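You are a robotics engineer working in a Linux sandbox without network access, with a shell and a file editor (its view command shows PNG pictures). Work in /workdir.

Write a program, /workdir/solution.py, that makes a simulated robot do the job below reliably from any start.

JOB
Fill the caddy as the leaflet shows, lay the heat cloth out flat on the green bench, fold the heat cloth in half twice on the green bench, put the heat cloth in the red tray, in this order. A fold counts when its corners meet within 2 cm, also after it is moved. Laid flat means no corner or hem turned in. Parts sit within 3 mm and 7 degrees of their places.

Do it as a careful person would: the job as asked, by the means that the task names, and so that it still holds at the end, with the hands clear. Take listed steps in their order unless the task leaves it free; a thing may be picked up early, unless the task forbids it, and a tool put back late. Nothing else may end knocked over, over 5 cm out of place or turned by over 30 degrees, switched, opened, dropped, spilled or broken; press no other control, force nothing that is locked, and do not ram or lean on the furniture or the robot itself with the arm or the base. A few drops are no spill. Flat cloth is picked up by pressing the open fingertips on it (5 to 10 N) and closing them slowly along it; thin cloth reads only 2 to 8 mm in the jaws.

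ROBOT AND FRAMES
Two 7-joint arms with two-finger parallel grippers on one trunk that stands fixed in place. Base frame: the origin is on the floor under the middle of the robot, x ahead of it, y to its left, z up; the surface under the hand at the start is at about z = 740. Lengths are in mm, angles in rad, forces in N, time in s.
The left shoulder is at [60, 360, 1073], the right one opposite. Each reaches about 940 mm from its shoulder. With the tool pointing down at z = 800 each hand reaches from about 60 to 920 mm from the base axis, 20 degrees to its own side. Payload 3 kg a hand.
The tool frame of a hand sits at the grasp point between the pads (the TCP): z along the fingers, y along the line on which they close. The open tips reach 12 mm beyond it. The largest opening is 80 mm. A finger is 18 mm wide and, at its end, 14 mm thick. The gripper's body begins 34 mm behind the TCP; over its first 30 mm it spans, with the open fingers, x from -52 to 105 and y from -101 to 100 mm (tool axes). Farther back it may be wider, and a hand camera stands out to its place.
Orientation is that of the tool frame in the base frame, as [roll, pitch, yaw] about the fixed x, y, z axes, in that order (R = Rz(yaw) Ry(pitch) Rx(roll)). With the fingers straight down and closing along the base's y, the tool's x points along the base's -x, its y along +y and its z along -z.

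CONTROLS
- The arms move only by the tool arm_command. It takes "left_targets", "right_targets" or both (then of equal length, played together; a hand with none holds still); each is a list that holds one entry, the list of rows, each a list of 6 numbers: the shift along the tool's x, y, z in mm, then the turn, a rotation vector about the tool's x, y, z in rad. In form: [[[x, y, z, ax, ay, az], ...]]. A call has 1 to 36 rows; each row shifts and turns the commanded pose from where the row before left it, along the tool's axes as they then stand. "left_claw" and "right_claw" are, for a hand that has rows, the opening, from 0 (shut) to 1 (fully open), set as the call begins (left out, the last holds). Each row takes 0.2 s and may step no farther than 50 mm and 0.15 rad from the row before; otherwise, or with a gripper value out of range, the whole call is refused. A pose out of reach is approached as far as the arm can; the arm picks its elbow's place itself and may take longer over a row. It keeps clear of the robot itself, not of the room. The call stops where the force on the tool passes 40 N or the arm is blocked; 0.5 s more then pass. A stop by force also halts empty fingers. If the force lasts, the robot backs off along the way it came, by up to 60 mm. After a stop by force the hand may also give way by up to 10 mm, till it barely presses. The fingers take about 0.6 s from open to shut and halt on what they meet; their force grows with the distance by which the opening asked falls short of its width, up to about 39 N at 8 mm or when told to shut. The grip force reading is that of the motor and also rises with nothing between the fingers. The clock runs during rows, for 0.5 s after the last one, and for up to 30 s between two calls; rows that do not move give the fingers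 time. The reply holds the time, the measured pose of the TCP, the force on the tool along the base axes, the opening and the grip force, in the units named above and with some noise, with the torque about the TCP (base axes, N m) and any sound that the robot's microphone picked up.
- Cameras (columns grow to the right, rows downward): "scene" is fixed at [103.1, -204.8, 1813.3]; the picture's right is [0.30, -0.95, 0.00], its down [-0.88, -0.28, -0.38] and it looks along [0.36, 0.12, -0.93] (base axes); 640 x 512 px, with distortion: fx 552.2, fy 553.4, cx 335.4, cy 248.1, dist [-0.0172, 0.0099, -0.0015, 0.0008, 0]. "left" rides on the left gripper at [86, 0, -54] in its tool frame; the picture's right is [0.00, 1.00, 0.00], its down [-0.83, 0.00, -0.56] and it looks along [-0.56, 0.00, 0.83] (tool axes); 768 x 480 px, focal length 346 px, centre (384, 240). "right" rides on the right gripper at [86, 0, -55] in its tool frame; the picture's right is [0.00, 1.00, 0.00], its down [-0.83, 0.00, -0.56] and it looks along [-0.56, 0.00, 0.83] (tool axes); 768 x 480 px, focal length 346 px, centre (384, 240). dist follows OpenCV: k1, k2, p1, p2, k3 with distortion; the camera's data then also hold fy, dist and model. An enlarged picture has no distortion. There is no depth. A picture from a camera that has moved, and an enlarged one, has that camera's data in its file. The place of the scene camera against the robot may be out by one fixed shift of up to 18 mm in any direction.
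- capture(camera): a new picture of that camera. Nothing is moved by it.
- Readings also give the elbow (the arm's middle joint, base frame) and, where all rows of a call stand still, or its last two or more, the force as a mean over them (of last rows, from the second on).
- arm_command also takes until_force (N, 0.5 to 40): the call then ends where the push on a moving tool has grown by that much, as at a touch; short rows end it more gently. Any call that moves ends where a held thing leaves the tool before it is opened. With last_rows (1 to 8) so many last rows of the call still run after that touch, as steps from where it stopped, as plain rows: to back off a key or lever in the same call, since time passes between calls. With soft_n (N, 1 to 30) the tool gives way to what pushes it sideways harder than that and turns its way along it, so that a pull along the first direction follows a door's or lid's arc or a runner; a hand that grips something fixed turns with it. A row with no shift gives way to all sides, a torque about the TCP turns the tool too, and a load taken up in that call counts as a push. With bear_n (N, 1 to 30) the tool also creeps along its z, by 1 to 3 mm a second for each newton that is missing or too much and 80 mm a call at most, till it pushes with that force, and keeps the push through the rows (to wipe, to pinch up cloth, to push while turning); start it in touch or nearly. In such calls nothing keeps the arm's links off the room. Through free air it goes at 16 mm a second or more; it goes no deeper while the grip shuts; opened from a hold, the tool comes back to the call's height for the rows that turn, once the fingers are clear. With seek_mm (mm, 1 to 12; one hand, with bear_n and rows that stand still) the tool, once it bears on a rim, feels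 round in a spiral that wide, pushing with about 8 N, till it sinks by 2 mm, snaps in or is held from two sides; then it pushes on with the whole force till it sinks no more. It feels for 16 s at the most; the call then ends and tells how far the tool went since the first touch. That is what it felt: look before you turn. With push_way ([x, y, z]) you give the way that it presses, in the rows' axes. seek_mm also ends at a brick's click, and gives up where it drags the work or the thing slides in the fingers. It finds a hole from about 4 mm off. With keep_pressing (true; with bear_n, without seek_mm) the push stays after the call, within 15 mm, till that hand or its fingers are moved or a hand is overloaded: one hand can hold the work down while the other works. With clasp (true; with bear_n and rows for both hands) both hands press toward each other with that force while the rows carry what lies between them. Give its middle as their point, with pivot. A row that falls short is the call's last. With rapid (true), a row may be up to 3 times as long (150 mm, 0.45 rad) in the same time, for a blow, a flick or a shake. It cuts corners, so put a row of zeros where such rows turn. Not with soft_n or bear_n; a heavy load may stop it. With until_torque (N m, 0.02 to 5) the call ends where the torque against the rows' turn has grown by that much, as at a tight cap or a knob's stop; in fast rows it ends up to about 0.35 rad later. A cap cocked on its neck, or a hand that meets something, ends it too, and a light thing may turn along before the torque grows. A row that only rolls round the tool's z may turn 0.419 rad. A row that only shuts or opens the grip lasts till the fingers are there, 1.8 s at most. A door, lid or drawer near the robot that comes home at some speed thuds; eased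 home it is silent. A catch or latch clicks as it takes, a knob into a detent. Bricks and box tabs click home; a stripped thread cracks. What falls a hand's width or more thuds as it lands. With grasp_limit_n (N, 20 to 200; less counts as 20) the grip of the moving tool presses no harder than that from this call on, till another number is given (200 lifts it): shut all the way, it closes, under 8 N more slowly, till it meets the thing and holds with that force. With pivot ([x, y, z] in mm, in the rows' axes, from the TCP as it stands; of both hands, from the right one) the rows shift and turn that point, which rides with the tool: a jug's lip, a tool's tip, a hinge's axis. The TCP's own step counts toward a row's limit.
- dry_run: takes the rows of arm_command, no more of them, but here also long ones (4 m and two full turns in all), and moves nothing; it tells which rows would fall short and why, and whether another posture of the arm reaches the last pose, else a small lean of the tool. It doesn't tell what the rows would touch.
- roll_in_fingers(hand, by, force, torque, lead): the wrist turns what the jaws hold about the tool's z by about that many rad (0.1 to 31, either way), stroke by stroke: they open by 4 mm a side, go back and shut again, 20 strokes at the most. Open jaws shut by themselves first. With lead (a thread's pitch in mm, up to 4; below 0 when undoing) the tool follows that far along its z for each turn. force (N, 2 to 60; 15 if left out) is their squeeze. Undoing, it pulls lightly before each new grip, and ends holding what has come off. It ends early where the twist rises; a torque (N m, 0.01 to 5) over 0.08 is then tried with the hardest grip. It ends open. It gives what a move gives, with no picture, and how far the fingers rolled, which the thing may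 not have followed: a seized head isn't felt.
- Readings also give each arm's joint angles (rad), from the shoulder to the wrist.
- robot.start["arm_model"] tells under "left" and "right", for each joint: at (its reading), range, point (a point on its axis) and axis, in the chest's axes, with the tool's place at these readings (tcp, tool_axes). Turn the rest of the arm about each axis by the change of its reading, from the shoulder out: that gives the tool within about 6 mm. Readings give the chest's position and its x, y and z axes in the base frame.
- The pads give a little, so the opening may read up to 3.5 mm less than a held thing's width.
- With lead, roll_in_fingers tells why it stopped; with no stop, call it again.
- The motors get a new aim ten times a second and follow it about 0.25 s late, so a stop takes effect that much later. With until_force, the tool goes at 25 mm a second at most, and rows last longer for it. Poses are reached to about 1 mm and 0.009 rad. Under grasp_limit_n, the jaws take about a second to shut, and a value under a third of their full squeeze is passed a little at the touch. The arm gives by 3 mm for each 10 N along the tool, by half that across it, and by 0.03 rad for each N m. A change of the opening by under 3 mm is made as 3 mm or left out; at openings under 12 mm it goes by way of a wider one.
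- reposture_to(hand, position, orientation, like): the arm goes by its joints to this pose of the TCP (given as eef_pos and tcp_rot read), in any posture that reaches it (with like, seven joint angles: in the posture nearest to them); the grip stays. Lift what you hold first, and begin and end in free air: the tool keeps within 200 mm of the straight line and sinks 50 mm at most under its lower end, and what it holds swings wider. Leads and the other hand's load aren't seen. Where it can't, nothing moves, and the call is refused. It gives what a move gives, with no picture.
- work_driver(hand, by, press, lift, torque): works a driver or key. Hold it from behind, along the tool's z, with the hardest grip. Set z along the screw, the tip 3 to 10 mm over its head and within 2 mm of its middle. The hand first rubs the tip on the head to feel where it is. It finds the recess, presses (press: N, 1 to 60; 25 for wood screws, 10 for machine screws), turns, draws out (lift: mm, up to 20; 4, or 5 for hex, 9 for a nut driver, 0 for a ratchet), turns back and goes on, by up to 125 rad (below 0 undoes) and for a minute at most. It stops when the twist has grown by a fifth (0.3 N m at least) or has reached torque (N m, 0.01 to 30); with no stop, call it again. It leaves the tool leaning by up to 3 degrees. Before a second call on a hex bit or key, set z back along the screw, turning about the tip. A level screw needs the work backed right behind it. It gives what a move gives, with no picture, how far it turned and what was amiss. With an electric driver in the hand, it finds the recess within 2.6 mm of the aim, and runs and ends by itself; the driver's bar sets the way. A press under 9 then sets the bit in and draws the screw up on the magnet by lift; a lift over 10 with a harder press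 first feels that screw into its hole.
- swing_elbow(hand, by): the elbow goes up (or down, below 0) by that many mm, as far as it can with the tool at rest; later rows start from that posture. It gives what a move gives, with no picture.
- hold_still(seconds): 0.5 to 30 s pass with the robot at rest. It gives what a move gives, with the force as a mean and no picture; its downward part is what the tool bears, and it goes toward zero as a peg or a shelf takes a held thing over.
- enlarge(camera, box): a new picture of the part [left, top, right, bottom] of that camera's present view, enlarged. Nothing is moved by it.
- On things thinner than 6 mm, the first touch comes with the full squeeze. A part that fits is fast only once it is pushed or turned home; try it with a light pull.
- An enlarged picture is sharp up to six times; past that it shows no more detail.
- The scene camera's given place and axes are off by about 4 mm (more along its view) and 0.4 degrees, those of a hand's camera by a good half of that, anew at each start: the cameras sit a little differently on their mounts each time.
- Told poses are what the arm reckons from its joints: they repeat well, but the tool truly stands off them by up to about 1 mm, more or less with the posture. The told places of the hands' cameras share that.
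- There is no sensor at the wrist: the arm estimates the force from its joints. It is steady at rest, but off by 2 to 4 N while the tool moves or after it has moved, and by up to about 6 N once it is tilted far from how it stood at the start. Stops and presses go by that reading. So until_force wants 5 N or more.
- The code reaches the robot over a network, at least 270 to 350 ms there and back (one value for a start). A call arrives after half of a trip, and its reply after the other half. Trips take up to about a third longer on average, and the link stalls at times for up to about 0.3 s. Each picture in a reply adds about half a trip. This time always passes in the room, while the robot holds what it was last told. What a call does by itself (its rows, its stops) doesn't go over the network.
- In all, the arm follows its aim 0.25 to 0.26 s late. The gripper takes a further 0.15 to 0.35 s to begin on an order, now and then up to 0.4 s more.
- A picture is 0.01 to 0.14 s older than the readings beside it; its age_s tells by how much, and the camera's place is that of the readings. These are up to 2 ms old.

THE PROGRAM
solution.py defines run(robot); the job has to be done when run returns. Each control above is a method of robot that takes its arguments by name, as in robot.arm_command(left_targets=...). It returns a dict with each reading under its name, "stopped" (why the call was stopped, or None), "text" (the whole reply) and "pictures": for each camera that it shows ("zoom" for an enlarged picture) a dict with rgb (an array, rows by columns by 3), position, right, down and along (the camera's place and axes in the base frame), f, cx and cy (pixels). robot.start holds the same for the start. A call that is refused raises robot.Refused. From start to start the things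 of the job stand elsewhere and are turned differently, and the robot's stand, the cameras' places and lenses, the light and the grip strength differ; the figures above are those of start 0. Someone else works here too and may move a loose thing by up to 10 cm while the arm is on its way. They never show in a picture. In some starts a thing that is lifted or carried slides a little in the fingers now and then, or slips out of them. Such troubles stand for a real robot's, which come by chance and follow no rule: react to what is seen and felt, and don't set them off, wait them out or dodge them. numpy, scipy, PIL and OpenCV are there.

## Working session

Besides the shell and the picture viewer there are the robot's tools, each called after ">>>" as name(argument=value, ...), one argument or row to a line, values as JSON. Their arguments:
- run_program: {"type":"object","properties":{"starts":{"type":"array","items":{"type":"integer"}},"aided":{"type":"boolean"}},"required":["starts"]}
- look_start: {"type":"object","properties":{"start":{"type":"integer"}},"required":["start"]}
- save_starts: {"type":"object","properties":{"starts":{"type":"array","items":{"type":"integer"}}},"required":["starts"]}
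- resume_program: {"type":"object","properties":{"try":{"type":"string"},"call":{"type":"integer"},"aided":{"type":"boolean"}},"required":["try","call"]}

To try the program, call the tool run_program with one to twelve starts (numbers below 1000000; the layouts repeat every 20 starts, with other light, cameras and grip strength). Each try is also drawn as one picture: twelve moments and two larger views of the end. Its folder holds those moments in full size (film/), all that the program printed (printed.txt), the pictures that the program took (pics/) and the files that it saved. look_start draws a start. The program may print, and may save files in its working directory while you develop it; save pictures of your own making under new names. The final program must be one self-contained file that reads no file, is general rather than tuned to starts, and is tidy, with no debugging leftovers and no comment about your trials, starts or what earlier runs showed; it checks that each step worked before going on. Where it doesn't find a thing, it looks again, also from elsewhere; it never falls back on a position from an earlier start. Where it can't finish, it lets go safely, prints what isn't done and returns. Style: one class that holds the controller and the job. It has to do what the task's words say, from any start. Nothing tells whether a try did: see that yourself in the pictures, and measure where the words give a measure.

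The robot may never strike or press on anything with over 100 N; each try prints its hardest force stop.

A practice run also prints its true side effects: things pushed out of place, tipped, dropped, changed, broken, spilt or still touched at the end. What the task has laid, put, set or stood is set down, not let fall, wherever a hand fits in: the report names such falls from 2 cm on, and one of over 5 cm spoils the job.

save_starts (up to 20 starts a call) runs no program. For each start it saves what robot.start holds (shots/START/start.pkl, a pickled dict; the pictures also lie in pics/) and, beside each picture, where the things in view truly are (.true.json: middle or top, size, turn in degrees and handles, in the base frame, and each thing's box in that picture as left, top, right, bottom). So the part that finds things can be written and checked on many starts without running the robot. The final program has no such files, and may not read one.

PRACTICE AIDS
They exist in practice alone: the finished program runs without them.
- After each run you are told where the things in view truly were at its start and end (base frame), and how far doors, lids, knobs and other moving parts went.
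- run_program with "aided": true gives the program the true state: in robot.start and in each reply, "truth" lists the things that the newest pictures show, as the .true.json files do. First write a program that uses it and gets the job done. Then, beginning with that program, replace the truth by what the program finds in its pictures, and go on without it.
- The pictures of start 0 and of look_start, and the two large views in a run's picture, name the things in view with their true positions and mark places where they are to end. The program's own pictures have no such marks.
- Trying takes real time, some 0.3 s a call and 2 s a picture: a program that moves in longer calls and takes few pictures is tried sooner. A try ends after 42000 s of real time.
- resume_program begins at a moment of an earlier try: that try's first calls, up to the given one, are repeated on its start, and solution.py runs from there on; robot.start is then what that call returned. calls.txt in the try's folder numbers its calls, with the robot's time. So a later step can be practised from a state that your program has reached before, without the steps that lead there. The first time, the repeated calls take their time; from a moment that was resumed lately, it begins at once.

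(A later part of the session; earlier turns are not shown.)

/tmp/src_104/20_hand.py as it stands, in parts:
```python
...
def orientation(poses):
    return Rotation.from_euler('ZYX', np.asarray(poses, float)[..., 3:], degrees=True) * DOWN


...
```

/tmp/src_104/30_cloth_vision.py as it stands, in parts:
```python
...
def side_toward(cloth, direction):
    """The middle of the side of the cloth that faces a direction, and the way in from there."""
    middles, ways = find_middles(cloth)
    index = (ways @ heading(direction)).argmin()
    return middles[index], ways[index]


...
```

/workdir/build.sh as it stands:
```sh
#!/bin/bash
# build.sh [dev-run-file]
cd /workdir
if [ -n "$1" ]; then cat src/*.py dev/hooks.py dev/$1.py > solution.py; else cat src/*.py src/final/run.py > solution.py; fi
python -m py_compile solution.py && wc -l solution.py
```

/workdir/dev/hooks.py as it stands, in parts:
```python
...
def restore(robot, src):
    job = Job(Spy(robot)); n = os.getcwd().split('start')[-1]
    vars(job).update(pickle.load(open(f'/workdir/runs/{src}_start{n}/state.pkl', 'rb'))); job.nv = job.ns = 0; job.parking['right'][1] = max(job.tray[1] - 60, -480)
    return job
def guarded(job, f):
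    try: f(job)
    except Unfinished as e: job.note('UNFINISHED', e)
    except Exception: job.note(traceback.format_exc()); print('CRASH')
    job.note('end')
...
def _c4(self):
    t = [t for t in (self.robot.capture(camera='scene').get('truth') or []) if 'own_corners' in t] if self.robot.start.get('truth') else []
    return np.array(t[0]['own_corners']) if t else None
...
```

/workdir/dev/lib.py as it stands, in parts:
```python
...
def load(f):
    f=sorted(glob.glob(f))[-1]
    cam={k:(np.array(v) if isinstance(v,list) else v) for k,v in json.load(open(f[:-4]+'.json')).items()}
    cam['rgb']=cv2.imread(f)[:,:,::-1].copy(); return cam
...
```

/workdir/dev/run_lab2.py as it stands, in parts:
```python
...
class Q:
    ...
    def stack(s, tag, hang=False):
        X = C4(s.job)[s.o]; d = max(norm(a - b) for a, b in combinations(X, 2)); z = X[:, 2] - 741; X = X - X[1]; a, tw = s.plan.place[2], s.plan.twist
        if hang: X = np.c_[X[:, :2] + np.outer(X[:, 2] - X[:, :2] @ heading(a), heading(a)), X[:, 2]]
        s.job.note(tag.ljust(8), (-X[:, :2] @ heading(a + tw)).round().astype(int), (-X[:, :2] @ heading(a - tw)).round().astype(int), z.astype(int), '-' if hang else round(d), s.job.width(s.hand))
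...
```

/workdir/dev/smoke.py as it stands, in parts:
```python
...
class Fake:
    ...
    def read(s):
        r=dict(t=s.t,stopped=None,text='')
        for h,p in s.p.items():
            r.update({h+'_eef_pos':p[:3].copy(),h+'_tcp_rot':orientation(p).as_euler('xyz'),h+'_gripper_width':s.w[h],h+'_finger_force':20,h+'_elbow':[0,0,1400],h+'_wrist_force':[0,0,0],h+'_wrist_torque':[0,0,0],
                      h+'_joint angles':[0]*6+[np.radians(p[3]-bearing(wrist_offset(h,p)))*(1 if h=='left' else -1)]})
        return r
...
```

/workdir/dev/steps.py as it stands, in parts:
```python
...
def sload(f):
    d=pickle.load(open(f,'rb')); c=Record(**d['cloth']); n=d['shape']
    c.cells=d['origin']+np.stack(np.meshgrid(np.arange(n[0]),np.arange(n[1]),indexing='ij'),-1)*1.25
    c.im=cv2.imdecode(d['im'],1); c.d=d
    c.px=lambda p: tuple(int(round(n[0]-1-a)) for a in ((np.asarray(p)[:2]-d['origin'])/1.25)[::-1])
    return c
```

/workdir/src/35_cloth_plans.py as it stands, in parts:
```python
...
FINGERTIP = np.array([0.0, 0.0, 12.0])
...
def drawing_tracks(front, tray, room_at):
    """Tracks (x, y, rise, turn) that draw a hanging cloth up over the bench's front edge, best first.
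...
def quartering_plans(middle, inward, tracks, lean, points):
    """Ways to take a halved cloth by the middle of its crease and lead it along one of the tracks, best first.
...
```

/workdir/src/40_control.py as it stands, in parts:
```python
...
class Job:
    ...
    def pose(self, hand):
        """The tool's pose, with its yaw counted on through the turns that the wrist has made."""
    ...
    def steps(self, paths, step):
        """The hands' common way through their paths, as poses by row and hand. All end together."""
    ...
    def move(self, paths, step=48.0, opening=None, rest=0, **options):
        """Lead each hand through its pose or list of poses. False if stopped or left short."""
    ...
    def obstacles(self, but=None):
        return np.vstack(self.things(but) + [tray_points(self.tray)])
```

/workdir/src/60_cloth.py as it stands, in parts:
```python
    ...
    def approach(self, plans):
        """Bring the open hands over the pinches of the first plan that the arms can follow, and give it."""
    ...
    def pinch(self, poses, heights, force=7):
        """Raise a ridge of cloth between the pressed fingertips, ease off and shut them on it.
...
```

```bash
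cd /workdir && cat src/30_cloth_vision.py; cat dev/G.py dev/steps.py; for s in 187 190 195 200 185 189; do echo $s $(grep -B0 -A1 FOLDED runs/113_start$s/log.txt | grep STEP | awk '{print $3}'); done
```

```text
# ---------------------------------------------------------------- seeing the cloth

CLOTH = 330.0
CLOTH_TOP = BENCH + 1.5


def height_map(views, cells):
    """The height of the surface over each cell, from where the grain of the views agrees best."""
    def smooth(image, width):
        return cv2.GaussianBlur(image, (0, 0), width)

    grains = []
    for view in views:
        grey = np.log(view.rgb.mean(-1) + 10)
        grain = smooth(grey, 0.8) - smooth(grey, 3.0)
        grains.append(np.dstack([grain / np.sqrt(smooth(grain ** 2, 3.0) + 1e-5), view.free]))
    levels = np.r_[np.arange(-3, 15, 1.0), np.arange(15, 70, 2.0)]
    agreement = []
    for level in levels:
        seen = [sample(view, grain, at(cells, BENCH + level)) for view, grain in zip(views, grains)]
        pairs = [(one[..., 1] * other[..., 1], one[..., 0] * other[..., 0]) for one, other in combinations(seen, 2)]
        agreement.append(smooth(sum(free * match for free, match in pairs), 3.0)
                         / np.maximum(smooth(sum(free for free, _ in pairs), 3.0), 0.5))
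    return np.float32(levels[np.argmax(agreement, 0)]), np.max(agreement, 0)


def mounting_shift(views, cells):
    """How far a camera is out sideways, from two views that it took at one place, half a turn apart."""
    points, step = at(cells, CLOTH_TOP), cells[1, 0, 0] - cells[0, 0, 0]
    first, second = (cv2.GaussianBlur(blend([view], 'bench', points)[0], (0, 0), 2) for view in views)
    free = grown(blend(views, 'bench', points)[1] > 1.99, -12)
    with suppress(cv2.error):
        warp = cv2.findTransformECC(first, second, np.eye(2, 3, dtype=np.float32), cv2.MOTION_TRANSLATION,
                                    (3, 50, 1e-5), np.uint8(free), 5)[1]
        return np.clip(warp[::-1, 2] * step @ views[0].axes[:2, :2] / 2, -9, 9)
    return np.zeros(2)


def outline_of(mask, cells, spacing=2.0):
    """The border of a mask as evenly spaced points, counterclockwise."""
    border = max(cv2.findContours(np.uint8(mask), cv2.RETR_EXTERNAL, cv2.CHAIN_APPROX_NONE)[0], key=len)[:, 0]
    points = cells[border[:, 1], border[:, 0]]
    points = sum(np.roll(points, shift, 0) * weight for shift, weight in ((-1, 0.25), (0, 0.5), (1, 0.25)))
    if cv2.contourArea(np.float32(points), oriented=True) < 0:
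        points = points[::-1]
    lengths = np.r_[0, np.cumsum(norm(np.diff(points, axis=0)))]
    return np.column_stack([np.interp(np.arange(0, lengths[-1], spacing), lengths, axis) for axis in points.T])


def find_cloth(views, cells, allowed):
    """The cloth as the views show it: its mask, heights, outline and share of its full area. Or None."""
    step = cells[1, 0, 0] - cells[0, 0, 0]
    colour, _ = blend(views, 'cloth', at(cells, CLOTH_TOP))
    mask = largest(opened(binary_fill_holes((colour > 0.6) & allowed), 2 / step))
    if mask.sum() * step ** 2 < 0.05 * CLOTH ** 2:
        return None
    heights = cv2.medianBlur(height_map(views, cells)[0], 5)
    return Record(cells=cells, mask=mask, heights=heights, outline=outline_of(mask, cells),
                  centre=cells[mask].mean(0), share=mask.sum() * step ** 2 / CLOTH ** 2)


def value_at(cloth, values, points):
    """The values of a map of the cloth's cells at points."""
    indices = (points - cloth.cells[0, 0]) / (cloth.cells[1, 0, 0] - cloth.cells[0, 0, 0])
    return map_coordinates(np.float32(values), np.moveaxis(indices, -1, 0), order=1)


def height_near(cloth, place, radius, percentile=70):
    near = cloth.mask & (norm(cloth.cells - place) < radius)
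    return float(np.percentile(cloth.heights[near], percentile)) if near.any() else 0.0


def meeting(first, second):
    """Where two lines meet, each given by a point and a direction."""
    normal = across(second[1])
    slope = first[1] @ normal
    return first[0] + first[1] * ((second[0] - first[0]) @ normal) / (slope if abs(slope) > 1e-6 else 1e-6)


def find_holds(cloth):
    """The places of the outline at which the cloth may be taken: its tips, and where it runs straight.

    Each has the directions of its hems, ahead and back, and a worth that is highest for a true corner.
    """
    outline = cloth.outline
    back, ahead = (np.roll(outline, shift, 0) - outline for shift in (11, -11))
    angles = (bearing(back.T) - bearing(ahead.T)) % 360
    tips = (angles == minimum_filter1d(angles, 21, mode='wrap')) & (angles < 125)
    straight = (np.abs(angles - 180) < 25) & (np.arange(len(outline)) % 7 == 0)
    holds = []
    for index in np.flatnonzero(tips | straight):
        place = outline[index]
        if tips[index]:
            arms = [outline[(index + way * np.arange(4, 17)) % len(outline)] for way in (1, -1)]
            lines = [(arm.mean(0), unit(arm[-5:].mean(0) - arm[:5].mean(0))) for arm in arms]
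            hems, blunt = [way for _, way in lines], norm(meeting(*lines) - place)
            bend = max(np.ptp((arm - point) @ across(way)) for arm, (point, way) in zip(arms, lines))
            worth = (np.interp(angles[index], (45, 75, 103, 125), (0.4, 1, 1, 0.4))
                     * np.interp(bend, (2, 8), (1, 0.6)) * np.interp(blunt, (3, 9), (1, 0.6)))
            place = meeting(*lines) if blunt < 4 else place
        else:
            hems = unit(ahead[index] - back[index]) * [[1], [-1]]
            worth = np.interp(abs(angles[index] - 180), (8, 25), (0.6, 0.45))
        holds.append(Record(place=place, hems=hems, worth=worth, angle=angles[index], along=2.0 * index))
    return holds


def fit_quadrangle(outline):
    """The corners, counterclockwise, of the four-sided shape that an outline follows."""
    corners = cv2.boxPoints(cv2.minAreaRect(np.float32(outline))).astype(float)
    if cv2.contourArea(np.float32(corners), oriented=True) < 0:
        corners = corners[::-1]
    for reach in (25, 8, 4):
        lines = []
        for start, end in zip(corners, np.roll(corners, -1, 0)):
            way, length = unit(end - start), norm(end - start)
            along, inside = (outline - start) @ way, (outline - start) @ across(way)
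            near = (along > 20) & (along < length - 20) & (np.abs(inside) < reach)
            slope, offset = np.polyfit(along[near], inside[near], 1) if near.sum() > 20 else (0, 0)
            lines.append((start + across(way) * offset, unit(way + across(way) * slope)))
        corners = np.array([meeting(lines[index - 1], lines[index]) for index in range(4)])
    return corners


def find_corners(cloth):
    """The corners of a cloth that lies four-sided: where each should be, its true tip, and the way out."""
    corners = fit_quadrangle(cloth.outline)
    sides = unit(np.roll(corners, -1, 0) - corners)
    ways = unit(np.roll(sides, 1, 0) - sides)
    return corners, cloth.outline[(cloth.outline @ ways.T).argmax(0)], ways


def find_middles(cloth):
    """The middle of each side of a cloth that lies four-sided, halfway between its tips, and the ways in."""
    tips = find_corners(cloth)[1]
    ways = unit(np.roll(tips, -1, 0) - tips)
    middles = (np.roll(tips, -1, 0) + tips) / 2
    for middle, way in zip(middles, ways):
        along, inside = (cloth.outline - middle) @ way, (cloth.outline - middle) @ across(way)
        middle += across(way) * np.median(inside[np.argsort(np.abs(along) + np.abs(inside) / 4)[:9]])
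    return middles, across(ways)


def side_toward(cloth, direction):
    """The middle of the side of the cloth that faces a direction, and the way in from there."""
    middles, ways = find_middles(cloth)
    index = (ways @ heading(direction)).argmin()
    return middles[index], ways[index]


def flaw_at(cloth, place, way, lack):
    """What is amiss at a place on the outline: how much cloth is lacking there, and how far it stands up.

    It is a tent if it also stands up well inside the hem's proper line, and a curl otherwise.
    """
    edge, behind = (height_near(cloth, place - way * depth, 6, 50) for depth in (6, max(25 - lack, 10)))
    thickness = height_near(cloth, place - way * 8, 20)
    height, tent = min(max(edge, behind), 2 * thickness + 3), behind > 8 and thickness > 6.5
    high = cloth.mask & (norm(cloth.cells - place) < 36) & (cloth.heights > 0.75 * height)
    if tent and high.any():
        place = place + across(way) * ((cloth.cells[high].mean(0) - place) @ across(way))
    return Record(place=place, way=way, lack=lack, height=height, tent=tent, thickness=thickness)


def find_flaws(cloth):
    """Where the cloth falls short of a full square or stands up, worst first.

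    Of two opposite hems that may be the cause of a lack, the one that is turned in is the thicker.
    """
    tree, (corners, tips, ways) = KDTree(cloth.outline), find_corners(cloth)
    ends = np.where(norm(tips - corners)[:, None] > 9, corners, tips)
    sides = np.roll(ends, -1, 0) - ends
    lacks = np.maximum(CLOTH - 2 - norm(sides), 0)
    shares = np.linspace(0.1, 0.9, 17)[:, None]
    flaws = []
    for index, (corner, end, side) in enumerate(zip(corners, ends, sides)):
        outward = -across(unit(side))
        hem = end + side * shares + outward * np.interp(shares, (0, 1), lacks[[index - 1, index - 3]])
        for points, way, (most, highest) in ((corner[None], ways[index], (9, 8.5)), (hem, outward, (10, 14))):
            depths, nearest = tree.query(points)
            depths *= value_at(cloth, cloth.mask, points) < 0.5
            found = [flaw_at(cloth, place, unit(point - place + 10 * way) if depth else way, depth)
                     for point, place, depth in zip(points, cloth.outline[nearest], depths)]
            sizes = np.array([max(flaw.lack / most, flaw.height / highest) for flaw in found])
            weights = np.cumsum(sizes ** 3 * (sizes > 1))
            if weights[-1]:
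                flaws.append(found[np.searchsorted(weights, weights[-1] / 2)])
    flaws = [flaw for flaw in flaws if flaw.thickness > 4.5 or not any(
        flaw.way @ other.way < -0.95 and other.thickness >= flaw.thickness + 2 for other in flaws)]
    return sorted(flaws, key=lambda flaw: -max(flaw.lack, flaw.height) * min(flaw.thickness + 1, 8))
# G.py W C run:start:a-b ... -> cropped montage of steps
import sys; exec(open('/workdir/dev/steps.py').read())
W,C=int(sys.argv[1]),int(sys.argv[2]); ims=[]
for a in sys.argv[3:]:
    r,s,n=a.split(':'); d=sorted(glob.glob(f'/workdir/runs/{r}_start{s}'))[-1]
    ns=[k for p in n.split(',') for k in (range(int(p.split('-')[0]),int(p.split('-')[1])+1) if '-' in p else [int(p)])]
    for k in ns:
        f=f'{d}/steps/{k:02d}.png'
        if not os.path.exists(f): ims.append(np.zeros((W,W,3))); continue
        im=cv2.imread(f)[...,::-1]; c=sload(f[:-3]+'pkl'); m=(c.outline.min(0)+c.outline.max(0))/2; x,y=c.px(m); h=int(os.environ.get('H',170))
        top=im[:26,:].copy(); im=np.pad(im,((200,200),(200,200),(0,0)))[y+200-h:y+200+h,x+200-h:x+200+h].copy()
        msk=(top.min(-1)>245)[:,:2*h]; im[:26][:,:msk.shape[1]][msk]=255
        cv2.putText(im,s,(4,2*h-6),0,0.7,(255,255,0),2); ims.append(im)
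sheet(ims,C,W)
exec(open('/workdir/dev/V.py').read().split("if __name__")[0])
def sload(f):
    d=pickle.load(open(f,'rb')); c=Record(**d['cloth']); n=d['shape']
    c.cells=d['origin']+np.stack(np.meshgrid(np.arange(n[0]),np.arange(n[1]),indexing='ij'),-1)*1.25
    c.im=cv2.imdecode(d['im'],1); c.d=d
    c.px=lambda p: tuple(int(round(n[0]-1-a)) for a in ((np.asarray(p)[:2]-d['origin'])/1.25)[::-1])
    return c
187 8 10 12
190 6 8
195 10 12
200 7 9
185 7
189 5 7 9
```

```bash
cd /workdir && H=160 python dev/G.py 390 4 113:187:8,10,12 113:190:8 113:195:10,12 113:200:7,9 113:185:7 113:189:5,7,9
```

```text
(no output)
```

View /workdir/v/m.png

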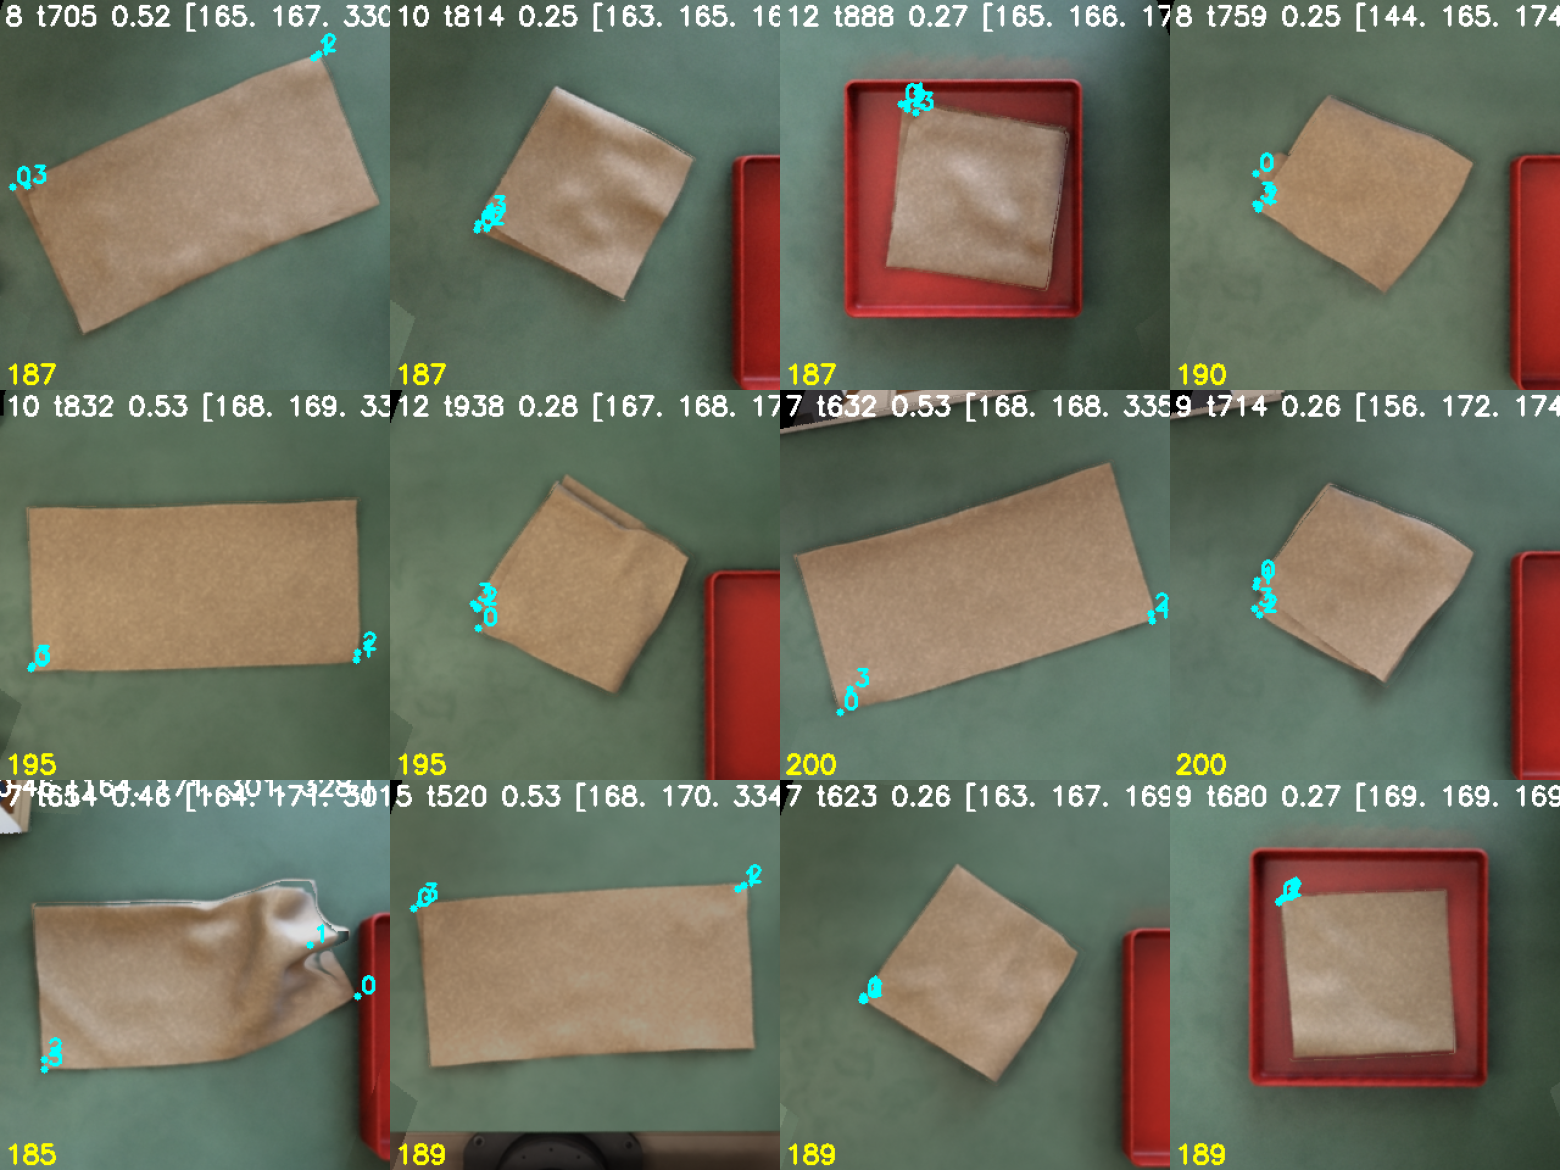

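```bash
cd /workdir && for s in 187 190 192 200 189 191 194 195; do echo $s $(grep -E 'quarter to' runs/113_start$s/log.txt | sed -E 's/ +/ /g' | cut -c1-190) $(grep 'stack hang' runs/113_start$s/log.txt | sed -E 's/.*\[/[/'); done; python - <<'E'
import sys; exec(open('/workdir/dev/steps.py').read())
for s,k in ((200,7),(187,8)):
    c=sload(f'/workdir/runs/113_start{s}/steps/{k:02d}.pkl'); print(c.d['truth']['own_corners'])
E
ls runs/113_start190; ls runs/113_start190/film
```

```text
187 [720] quarter to [ 519.01 -173.51 -70. ] right [ 449.62 -173.18 754.53 23.73 -22. 0. ] [ 190. -30.31 1016.05 90. 23. 0. ] {1, 2} [18. 23. 9. -7.]
190 [694] quarter to [ 519.01 -125.51 -70. ] right [558.97 -60.43 754.53 170.66 -22. 0. ] [ 190. 17.69 1016.05 90. 23. 0. ] {0, 3} [24. 8. 2. -2.]
192 [721] quarter to [ 569.01 -104.51 -70. ] right [555.23 -68.09 754.53 1.51 22. 0. ] [ 215. 29.31 1016.05 90. -23. 0. ] {2, 3} [21. 23. 6. 7.]
200 [650] quarter to [ 524.01 -221.51 -70. ] right [576.78 -54.1 754.53 196.62 -22. 0. ] [ 192.5 -78.31 1016.05 90. 23. 0. ] {0, 3} [ 18. 26. 8. -10.]
189 [535] quarter to [644.01 -71.51 -70. ] right [462.52 -72.73 754.53 183.41 22. 0. ] [ 315. 62.31 1016.05 90. -23. 0. ] {0, 3} [ -6. -12. -21. -33.]
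191 [672] quarter to [ 543.47 -126.3 -55. ] right [493.18 -97.8 755.18 92.54 -11. 0. ] [ 215. -14.29 1014.95 90. 34. 0. ] {2, 3} [-12. -17. -25. -31.]
194 [651] quarter to [ 614.01 -122.51 -70. ] right [421.36 -68.25 754.53 177.04 22. 0. ] [ 255. 11.31 1016.05 90. -23. 0. ] {0, 3} [ -8. -18. -29. -38.]
195 [846] quarter to [ 524.01 -101.51 -70. ] right [578.76 -69.93 754.53 1.57 22. 0. ] [ 192.5 32.31 1016.05 90. -23. 0. ] {1, 2} [ -1. -8. -30. -35.]
[[382.0, 68.0, 741.0], [476.0, -253.0, 742.0], [484.0, -251.0, 741.0], [406.0, 57.0, 744.0]]
[[517.0, 43.0, 741.0], [650.0, -266.0, 741.0], [654.0, -271.0, 742.0], [519.0, 27.0, 753.0]]
calls.txt
film
film.png
log.txt
pics
printed.txt
solution.py
state.pkl
steps
views
00_0s.png
01_38s.png
02_100s.png
03_144s.png
04_201s.png
05_331s.png
06_462s.png
07_658s.png
08_717s.png
09_736s.png
10_848s.png
11_961s.png
```

```bash
cd /workdir && for p in 190:679 195:832 187:705; do s=${p%:*}; t=${p#*:}; echo $s; grep -E 'halve to' runs/113_start$s/log.txt; awk -v t=$t '{ for(i=1;i<=NF;i++) if ($i ~ /^[0-9.]+$/ && i>1) {v=$i; break}; if (v>t-3 && v<t+19) print substr($0,1,90) }' runs/113_start$s/calls.txt | head -12; done; head -3 runs/113_start190/calls.txt; cat dev/mq.sh dev/LL.sh
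```

```text
190
[617] halve to [490.   -50.    -9.05] {2, 3}
294 676.3 s enlarge
295 678.8 s arm_command
296 679.2 s enlarge
297 680.8 s capture
298 686.3 s arm_command
299 687.2 s dry_run
300 694.1 s arm_command
301 694.5 s capture
302 697.1 s arm_command
195
[778] halve to [510.   -70.     1.19] {2, 3}
345 829.3 s enlarge
346 831.8 s arm_command
347 832.1 s enlarge
348 833.6 s capture
349 839.1 s arm_command
350 841.0 s swing_elbow
351 842.0 s dry_run
352 846.1 s arm_command
353 846.5 s capture
354 849.1 s arm_command
187
[652] halve to [ 510.   -150.    203.79] {0, 1}
301 702.6 s arm_command
302 702.9 s enlarge
303 705.4 s arm_command
304 705.8 s enlarge
305 707.4 s capture
306 712.9 s arm_command
307 714.8 s swing_elbow
308 715.6 s dry_run
309 719.8 s arm_command
310 720.2 s capture
311 722.8 s arm_command
1 1.2 s hold_still
2 1.6 s capture
3 2.2 s capture
#!/bin/bash
cd /workdir; cat dev/lab_q.py - > dev/run_lab2.py; cp dev/run_lab2.py /tmp/lab_$(ls runs | tail -1).py; ./build.sh run_lab2
#!/bin/bash
cd /workdir; for d in $(ls runs | tail -${1:-1}); do echo "== $d"; grep -v "\] cloth \|\] end\|\] half" runs/$d/log.txt | sed 's/^\[[0-9]*\] //' | cut -c1-${2:-200}; done
```

```bash
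cd /workdir && cat > dev/lab_q.py <<'E'
SRC='113'
def sload(f):
    d=pickle.load(open(f,'rb')); c=Record(**d['cloth']); n=d['shape']
    c.cells=d['origin']+np.stack(np.meshgrid(np.arange(n[0]),np.arange(n[1]),indexing='ij'),-1)*1.25
    return c
def begin(job):
    import re
    n=os.getcwd().split('start')[-1]; d=f'/workdir/runs/{SRC}_start{n}'; L=open(d+'/log.txt').read()
    m=re.search(r'halve to \[\s*(\S+)\s+(\S+)\s+([-\d.]+)\s*\] (\{.*\})',L); crease=float(m[3]); job.inner=eval(m[4])
    k=int(re.search(r'FOLDED 330.*\n\[\d+\] STEP (\d+)',L)[1]); cloth=sload(f'{d}/steps/{k:02d}.pkl')
    job.parking['right'][1]=-350
    middle,inward=side_toward(cloth,crease); tracks=drawing_tracks(job.bench[:,0].min(),job.tray_home,job.room_at)
    plan=job.approach(plan for lean in (22,11,33,0) for plan in quartering_plans(middle,inward,tracks,lean,job.obstacles())[:12])
    hand,=plan.poses; job.mark('lower',plan.poses[hand][3]-plan.paths[hand][2][3],plan)
    job.pinch(plan.poses,{hand:10},7); plan.hand=hand; plan.path=plan.paths[hand]; plan.front=job.bench[:,0].min()
    return plan
def tips(job,tag,n=1,wait=0):
    for i in range(n):
        X=_c4(job); I,B,A=job.inner,job.lower,{0,1,2,3}; order=[list(s)[0] for s in ((A-I)&B,I&B,I-B,A-I-B)]
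        job.note(tag,X[order,0].astype(int),(X[order,2]-741).astype(int),job.pose('right')[0].round())
        if wait: job.robot.hold_still(seconds=wait)
def go(job,P,step,rest=0): return job.move({'right':np.atleast_2d(P)},step=step,rest=rest)
def run(robot):
    job=restore(robot,SRC); guarded(job,lambda job: exp(job,begin(job)))
E
dev/mq.sh <<'E'
def exp(job,q):
    P=q.path
    go(job,P[:2],15); tips(job,'lifted',3)
    go(job,P[2],25); tips(job,'hang',8); tips(job,'later',3,1.0)
    H=P[2].copy()
    go(job,H+(70,0,0,0,0,0),10); go(job,H+(70,0,-60,0,0,0),10); tips(job,'touch')
    for dx in (20,0,-12,-24):
        go(job,H+(dx,0,-60,0,0,0),8,1); tips(job,f'drag{dx}')
    go(job,H+(0,0,-60,0,0,0),6,1); tips(job,'back')
    go(job,H+(0,0,-120,0,0,0),15,1); tips(job,'low')
    go(job,P[3],20); tips(job,'lowest')
    go(job,P[4:6],18); job.stack(q.paths,6)
E
```

```text
2250 solution.py
```

>>> resume_program(
  try="113_start190",
  call=297,
  aided=true,
)

```text
start 190: the program ran to its end; ended at 762 s after 52 calls; force stops 0; side effects: heat cloth is still touched; picture: runs/114_start190/film.png
truly, at the start (base frame, mm): wooden caddy middle [469.0, 394.0, 757.0], turned 88.0 degrees; green stringer tube middle [564.0, 405.0, 797.0], turned -91.0 degrees; red stringer tube middle [567.0, 348.0, 797.0], turned -87.0 degrees; blue stringer tube middle [515.0, 185.0, 797.0], turned -56.0 degrees; black stringer tube middle [507.0, 238.0, 797.0], turned -64.0 degrees; short candle middle [290.0, 385.0, 779.0], turned -112.0 degrees; short candle middle [366.0, 433.0, 779.0], turned -116.0 degrees; candle block middle [412.0, 204.0, 765.0], turned -146.0 degrees; glue bottle middle [269.0, 275.0, 784.0], turned 101.0 degrees; heat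 cloth middle [508.0, -64.0, 759.0], its own corners [[496.0, -3.0, 741.0], [446.0, -122.0, 747.0], [509.0, -206.0, 741.0], [565.0, 8.0, 741.0]], 30% lying open; green bench top [570.0, -7.0, 740.0], turned 90.0 degrees; kit tray top [440.0, -385.0, 744.0], turned -90.0 degrees; red tray middle [440.0, -385.0, 755.0], turned -90.0 degrees; leaflet middle [709.0, 362.0, 873.0], turned -87.0 degrees
truly, at the end (base frame, mm): wooden caddy middle [469.0, 393.0, 757.0], turned 87.0 degrees; green stringer tube middle [443.0, 458.0, 805.0], turned -93.0 degrees; red stringer tube middle [437.0, 332.0, 805.0], turned -89.0 degrees; blue stringer tube middle [441.0, 416.0, 805.0], turned -59.0 degrees; black stringer tube middle [439.0, 374.0, 805.0], turned -67.0 degrees; short candle middle [494.0, 332.0, 787.0], turned -114.0 degrees; short candle middle [495.0, 373.0, 787.0], turned -119.0 degrees; candle block middle [497.0, 411.0, 773.0], turned 177.0 degrees; glue bottle middle [500.0, 453.0, 792.0], turned 148.0 degrees; heat cloth middle [454.0, 13.0, 749.0], its own corners [[362.0, 66.0, 741.0], [350.0, 28.0, 744.0], [349.0, 17.0, 744.0], [347.0, 27.0, 742.0]], 23% lying open; green bench top [570.0, -7.0, 740.0], turned 90.0 degrees; kit tray top [440.0, -385.0, 744.0], turned -90.0 degrees; leaflet middle [709.0, 362.0, 873.0], turned -87.0 degrees; red tray middle [440.0, -385.0, 755.0], turned -90.0 degrees
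```

```bash
cd /workdir && dev/LL.sh 1
```

```text
== 114_start190
pinch [('right', (757.3), 3.4, 32.7)]
lifted [421 438 435 426] [54 52 55 57] 420.0
lifted [421 438 435 426] [54 52 55 58] 420.0
lifted [421 438 435 426] [54 52 55 58] 420.0
hang [231 217 211 205] [53 51 53 55] 190.0
hang [220 202 195 198] [52 49 53 55] 190.0
hang [209 194 187 181] [50 49 52 54] 190.0
hang [217 200 193 192] [51 49 52 54] 190.0
hang [220 205 198 195] [52 50 52 54] 190.0
hang [218 202 195 192] [51 49 52 54] 190.0
hang [216 200 193 190] [51 49 52 54] 190.0
hang [218 202 195 192] [51 49 52 54] 190.0
later [217 201 194 192] [51 49 52 54] 190.0
later [217 201 194 191] [51 49 52 54] 190.0
later [217 201 194 191] [51 49 52 54] 190.0
touch [285 267 261 269] [0 0 0 0] 259.0
drag20 [254 214 209 211] [ 0 -8 -7 -5] 210.0
drag0 [235 197 192 191] [  0 -10  -8  -5] 190.0
drag-12 [201 187 183 177] [-6 -9 -7 -5] 177.0
drag-24 [189 174 169 167] [-6 -9 -7 -5] 167.0
back [214 198 194 193] [ -6 -10  -8  -5] 190.0
low [207 195 191 195] [-66 -69 -67 -65] 189.0
lowest [203 190 187 187] [-182 -184 -182 -180] 190.0
stack drawn [-38   0   6  -3] [17  0 -8 -1] [0 1 3 3] 51 3.6 
```

```bash
cd /workdir; ls runs/114_start190/film runs/114_start190/pics | tr '\n' ' '; python - <<'E'
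import glob, cv2, numpy as np
fs=sorted(glob.glob('/workdir/runs/114_start190/pics/*scene*.png'))
print(len(fs))
sel=[fs[i] for i in (14,15,19,20,21,22,23,len(fs)-1) if i<len(fs)]
ims=[cv2.resize(cv2.imread(f)[190:450,70:330],None,fx=1.5,fy=1.5,interpolation=cv2.INTER_CUBIC) for f in sel]
while len(ims)<8: ims.append(ims[0]*0)
cv2.imwrite('/workdir/v/m.png',np.vstack([np.hstack(ims[:4]),np.hstack(ims[4:])]))
E
```

```text
runs/114_start190/film: 00_0s.png 01_62s.png 02_114s.png 03_225s.png 04_371s.png 05_578s.png 06_718s.png 07_723s.png 08_726s.png 09_742s.png 10_751s.png 11_762s.png  runs/114_start190/pics: 344_scene.json 344_scene.png 346_left.json 346_left.png 347_right.json 347_right.png 352_scene.json 352_scene.png 360_scene.json 360_scene.png 361_scene.json 361_scene.png 362_scene.json 362_scene.png 364_scene.json 364_scene.png 365_scene.json 365_scene.png 366_scene.json 366_scene.png 367_scene.json 367_scene.png 368_scene.json 368_scene.png 369_scene.json 369_scene.png 370_scene.json 370_scene.png 371_scene.json 371_scene.png 372_scene.json 372_scene.png 374_scene.json 374_scene.png 376_scene.json 376_scene.png 380_scene.json 380_scene.png 382_scene.json 382_scene.png 384_scene.json 384_scene.png 386_scene.json 386_scene.png 388_scene.json 388_scene.png 390_scene.json 390_scene.png 392_scene.json 392_scene.png 394_scene.json 394_scene.png 396_scene.json 396_scene.png 25
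```

View /workdir/v/m.png

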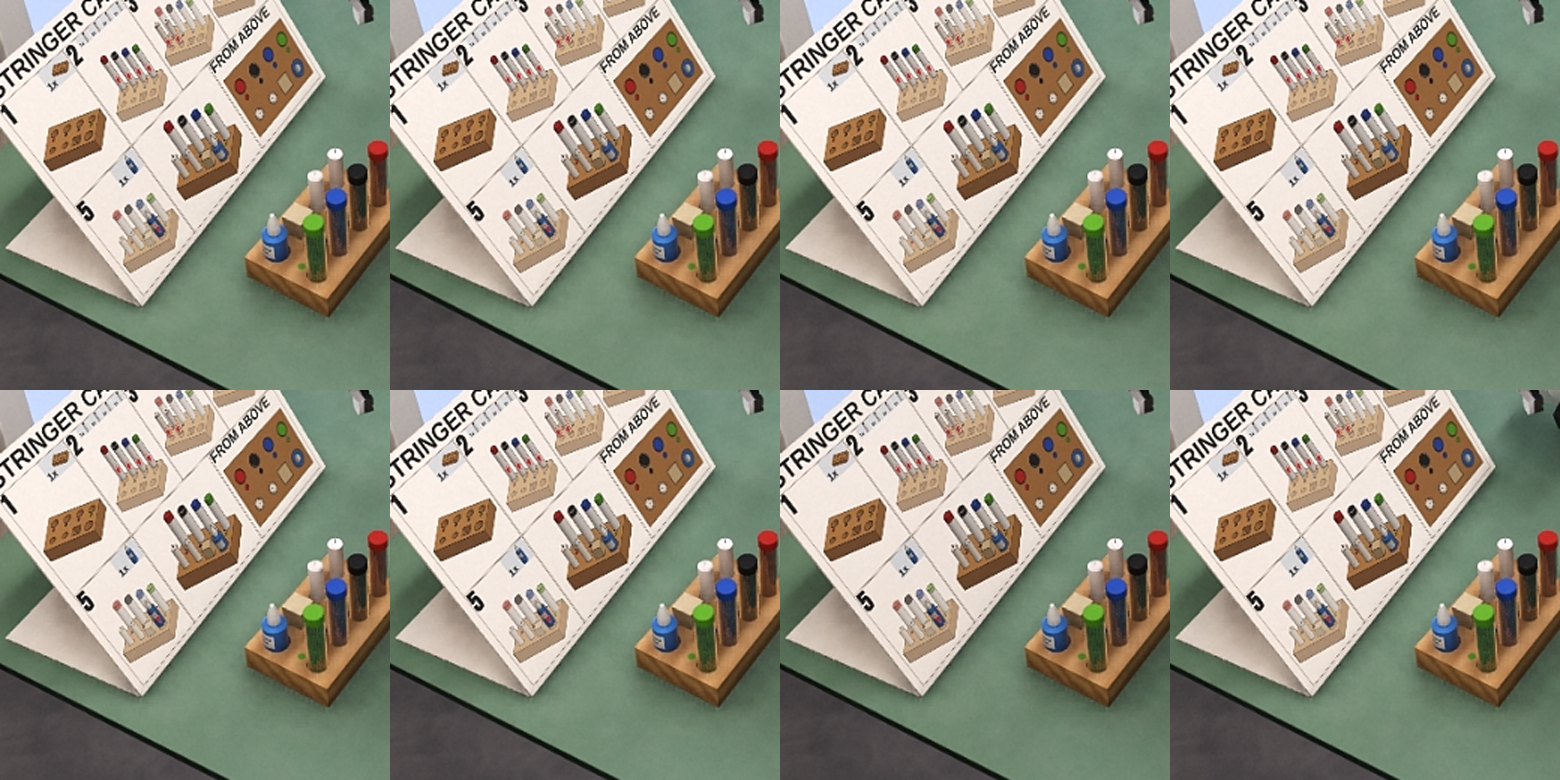

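```bash
cd /workdir && python - <<'E'
import glob, cv2, numpy as np, json
d='/workdir/runs/114_start190/pics/'
j=json.load(open(d+'376_scene.json')); 
p=np.array([230,0,800.])-j['position']; u=j['cx']+j['f']*p@j['right']/(p@j['along']); v=j['cy']+j['f']*p@j['down']/(p@j['along']); print(u,v)
u,v=int(u),int(v)
ims=[cv2.resize(np.pad(cv2.imread(d+f'{k}_scene.png'),((120,120),(120,120),(0,0)))[v:v+240,u:u+240],None,fx=1.5,fy=1.5,interpolation=cv2.INTER_CUBIC) for k in (376,392,394,396)]
cv2.imwrite('/workdir/v/m.png',np.hstack(ims))
E
```

```text
495.4218200244643 237.95967130582622
```

View /workdir/v/m.png

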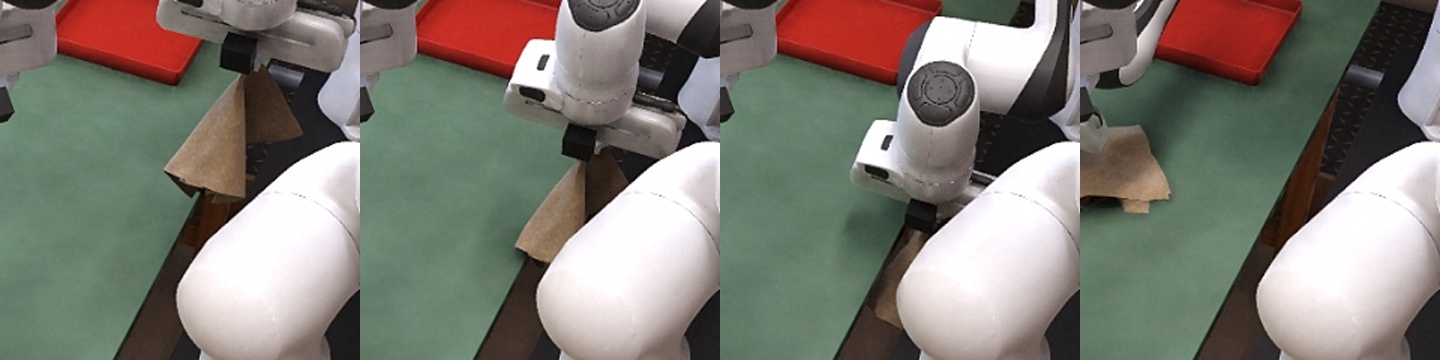

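```bash
cd /workdir && python - <<'E'
import glob, cv2, numpy as np, json
d='/workdir/runs/114_start190/pics/'
j=json.load(open(d+'344_scene.json')); im=cv2.imread(d+'344_scene.png')
f0=sorted(glob.glob('/workdir/runs/113_start190/film/00*'))[0]; a=cv2.imread(f0); print(a.shape)
im=cv2.resize(im,None,fx=1.5,fy=1.5,interpolation=cv2.INTER_CUBIC)
for x in (100,160,220):
  for y in range(-700,701,100):
    p=np.array([x,y,740.])-j['position']; u=j['cx']+j['f']*p@j['right']/(p@j['along']); v=j['cy']+j['f']*p@j['down']/(p@j['along'])
    cv2.circle(im,(int(u*1.5),int(v*1.5)),2,(0,255,255),-1)
    if x==100: cv2.putText(im,str(y),(int(u*1.5)+4,int(v*1.5)),0,0.4,(0,255,255),1)
cv2.imwrite('/workdir/v/m.png',im)
print({k:np.round(j[k],2) for k in ('position','right','down','along')})
E
```

```text
(400, 640, 3)
{'position': array([  31.5, 1038.4, 1687.4]), 'right': array([-0.88, -0.47,  0.  ]), 'down': array([-0.31,  0.59, -0.74]), 'along': array([ 0.35, -0.66, -0.67])}
```

View /workdir/v/m.png

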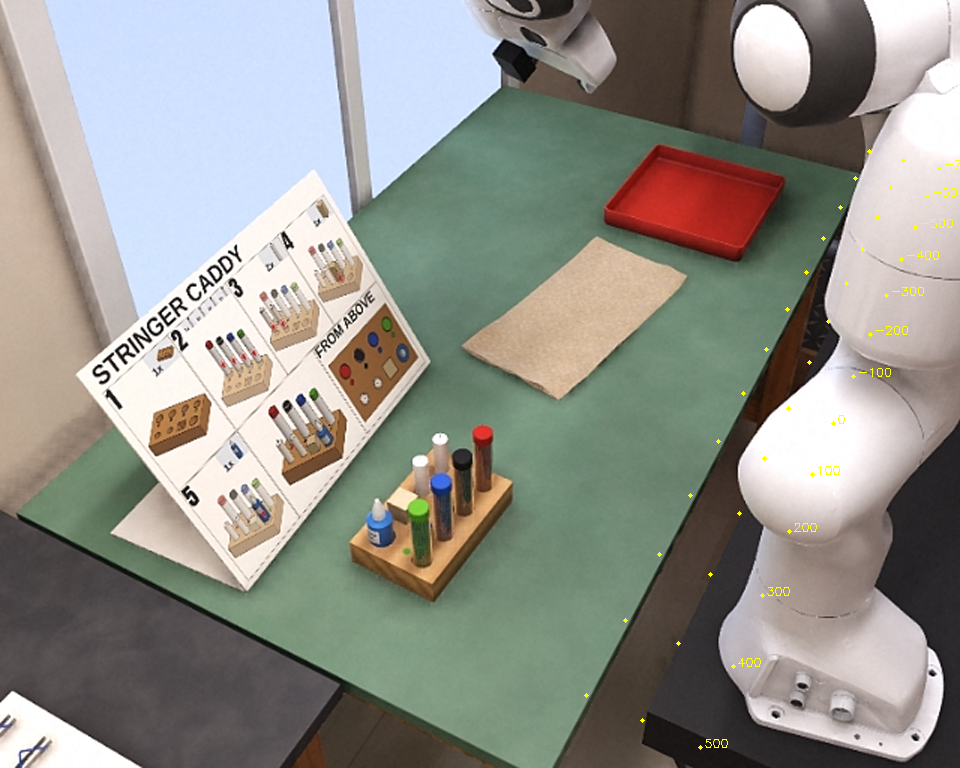

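```bash
cd /workdir && cat >> dev/lab_q.py <<'E'
def station(q,ahead,rise):
    H=q.path[2].copy(); H[0]+=q.front+ahead-(H[:3]+orientation(H).apply(FINGERTIP))[0]; H[2]+=rise-265; return H
def partial(job,q,depth,back=30,last=290):
    r=213-depth
    go(job,station(q,-back,265),25,5); job.stack(q.paths,3)
    go(job,station(q,-back,r),15,1)
    R=np.hypot(back,r); a0=np.arctan2(r,-back)
    go(job,[station(q,R*np.cos(a),R*np.sin(a)) for a in np.linspace(a0,np.arcsin(16/R),7)[1:]],18); tips(job,'down')
    go(job,station(q,last,16),18); job.stack(q.paths,6)
def full(job,q,back=30):
    go(job,station(q,-back,265),25,5); job.stack(q.paths,3)
    go(job,station(q,-back,31),20); go(job,[station(q,15-back,16),station(q,290,16)],18); job.stack(q.paths,6)
def relift(job,q): go(job,[station(q,230,130),station(q,130,265)],18)
E
dev/mq.sh <<'E'
def exp(job,q):
    go(job,q.path[:2],15)
    partial(job,q,70); relift(job,q); full(job,q); relift(job,q); partial(job,q,70)
E
```

```text
2254 solution.py
```

>>> resume_program(
  try="113_start190",
  call=297,
  aided=true,
)

```text
start 190: the program ran to its end; ended at 770 s after 36 calls; force stops 0; side effects: heat cloth is still touched; picture: runs/115_start190/film.png
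truly, at the start (base frame, mm): wooden caddy middle [469.0, 394.0, 757.0], turned 88.0 degrees; green stringer tube middle [564.0, 405.0, 797.0], turned -91.0 degrees; red stringer tube middle [567.0, 348.0, 797.0], turned -87.0 degrees; blue stringer tube middle [515.0, 185.0, 797.0], turned -56.0 degrees; black stringer tube middle [507.0, 238.0, 797.0], turned -64.0 degrees; short candle middle [290.0, 385.0, 779.0], turned -112.0 degrees; short candle middle [366.0, 433.0, 779.0], turned -116.0 degrees; candle block middle [412.0, 204.0, 765.0], turned -146.0 degrees; glue bottle middle [269.0, 275.0, 784.0], turned 101.0 degrees; heat cloth middle [508.0, -64.0, 759.0], its own corners [[496.0, -3.0, 741.0], [446.0, -122.0, 747.0], [509.0, -206.0, 741.0], [565.0, 8.0, 741.0]], 30% lying open; green bench top [570.0, -7.0, 740.0], turned 90.0 degrees; kit tray top [440.0, -385.0, 744.0], turned -90.0 degrees; red tray middle [440.0, -385.0, 755.0], turned -90.0 degrees; leaflet middle [709.0, 362.0, 873.0], turned -87.0 degrees
truly, at the end (base frame, mm): wooden caddy middle [469.0, 393.0, 757.0], turned 87.0 degrees; green stringer tube middle [443.0, 458.0, 805.0], turned -93.0 degrees; red stringer tube middle [437.0, 332.0, 805.0], turned -89.0 degrees; blue stringer tube middle [441.0, 416.0, 805.0], turned -59.0 degrees; black stringer tube middle [439.0, 374.0, 805.0], turned -67.0 degrees; short candle middle [494.0, 332.0, 787.0], turned -114.0 degrees; short candle middle [495.0, 373.0, 787.0], turned -119.0 degrees; candle block middle [497.0, 411.0, 773.0], turned 177.0 degrees; glue bottle middle [500.0, 453.0, 792.0], turned 148.0 degrees; heat cloth middle [419.0, 18.0, 746.0], its own corners [[313.0, 41.0, 745.0], [314.0, 43.0, 749.0],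 [311.0, 32.0, 749.0], [307.0, 24.0, 744.0]], 24% lying open; green bench top [570.0, -7.0, 740.0], turned 90.0 degrees; kit tray top [440.0, -385.0, 744.0], turned -90.0 degrees; leaflet middle [709.0, 362.0, 873.0], turned -87.0 degrees; red tray middle [440.0, -385.0, 755.0], turned -90.0 degrees
```

>>> resume_program(
  try="113_start195",
  call=348,
  aided=true,
)

```text
start 195: the program ran to its end; ended at 921 s after 37 calls; force stops 0; side effects: kit tray was pushed out of place; heat cloth is still touched; picture: runs/116_start195/film.png
truly, at the start (base frame, mm): wooden caddy middle [396.0, 235.0, 757.0], turned -165.0 degrees; green stringer tube middle [642.0, 458.0, 797.0], turned -66.0 degrees; red stringer tube middle [553.0, 395.0, 797.0], turned -90.0 degrees; blue stringer tube middle [550.0, 313.0, 797.0], turned -81.0 degrees; black stringer tube middle [554.0, 252.0, 797.0], turned -112.0 degrees; short candle middle [328.0, 518.0, 779.0], turned -118.0 degrees; short candle middle [266.0, 372.0, 779.0], turned -93.0 degrees; candle block middle [417.0, 360.0, 765.0], turned -73.0 degrees; glue bottle middle [415.0, 455.0, 784.0], turned -114.0 degrees; heat cloth middle [448.0, 10.0, 760.0], its own corners [[416.0, 89.0, 767.0], [362.0, -9.0, 745.0], [439.0, -132.0, 741.0], [575.0, 84.0, 741.0]], 34% lying open; green bench top [570.0, 43.0, 740.0], turned 90.0 degrees; kit tray top [440.0, -335.0, 744.0], turned -90.0 degrees; leaflet middle [773.0, 340.0, 873.0], turned -91.0 degrees; red tray middle [440.0, -335.0, 755.0], turned -90.0 degrees
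truly, at the end (base frame, mm): wooden caddy middle [394.0, 235.0, 757.0], turned -164.0 degrees; green stringer tube middle [341.0, 190.0, 805.0], turned -65.0 degrees; red stringer tube middle [462.0, 225.0, 805.0], turned -89.0 degrees; blue stringer tube middle [381.0, 202.0, 805.0], turned -80.0 degrees; black stringer tube middle [421.0, 214.0, 805.0], turned -110.0 degrees; short candle middle [443.0, 278.0, 787.0], turned -122.0 degrees; short candle middle [405.0, 267.0, 787.0], turned 7.0 degrees; candle block middle [368.0, 257.0, 773.0], turned -74.0 degrees; glue bottle middle [328.0, 246.0, 792.0], turned -109.0 degrees; heat cloth middle [427.0, 41.0, 746.0], its own corners [[315.0, 19.0, 749.0], [318.0, 34.0, 743.0], [318.0, 38.0, 744.0], [313.0, 43.0, 747.0]], 26% lying open; green bench top [570.0, 43.0, 740.0], turned 90.0 degrees; kit tray top [440.0, -422.0, 744.0], turned -90.0 degrees; leaflet middle [773.0, 340.0, 873.0], turned -91.0 degrees
```

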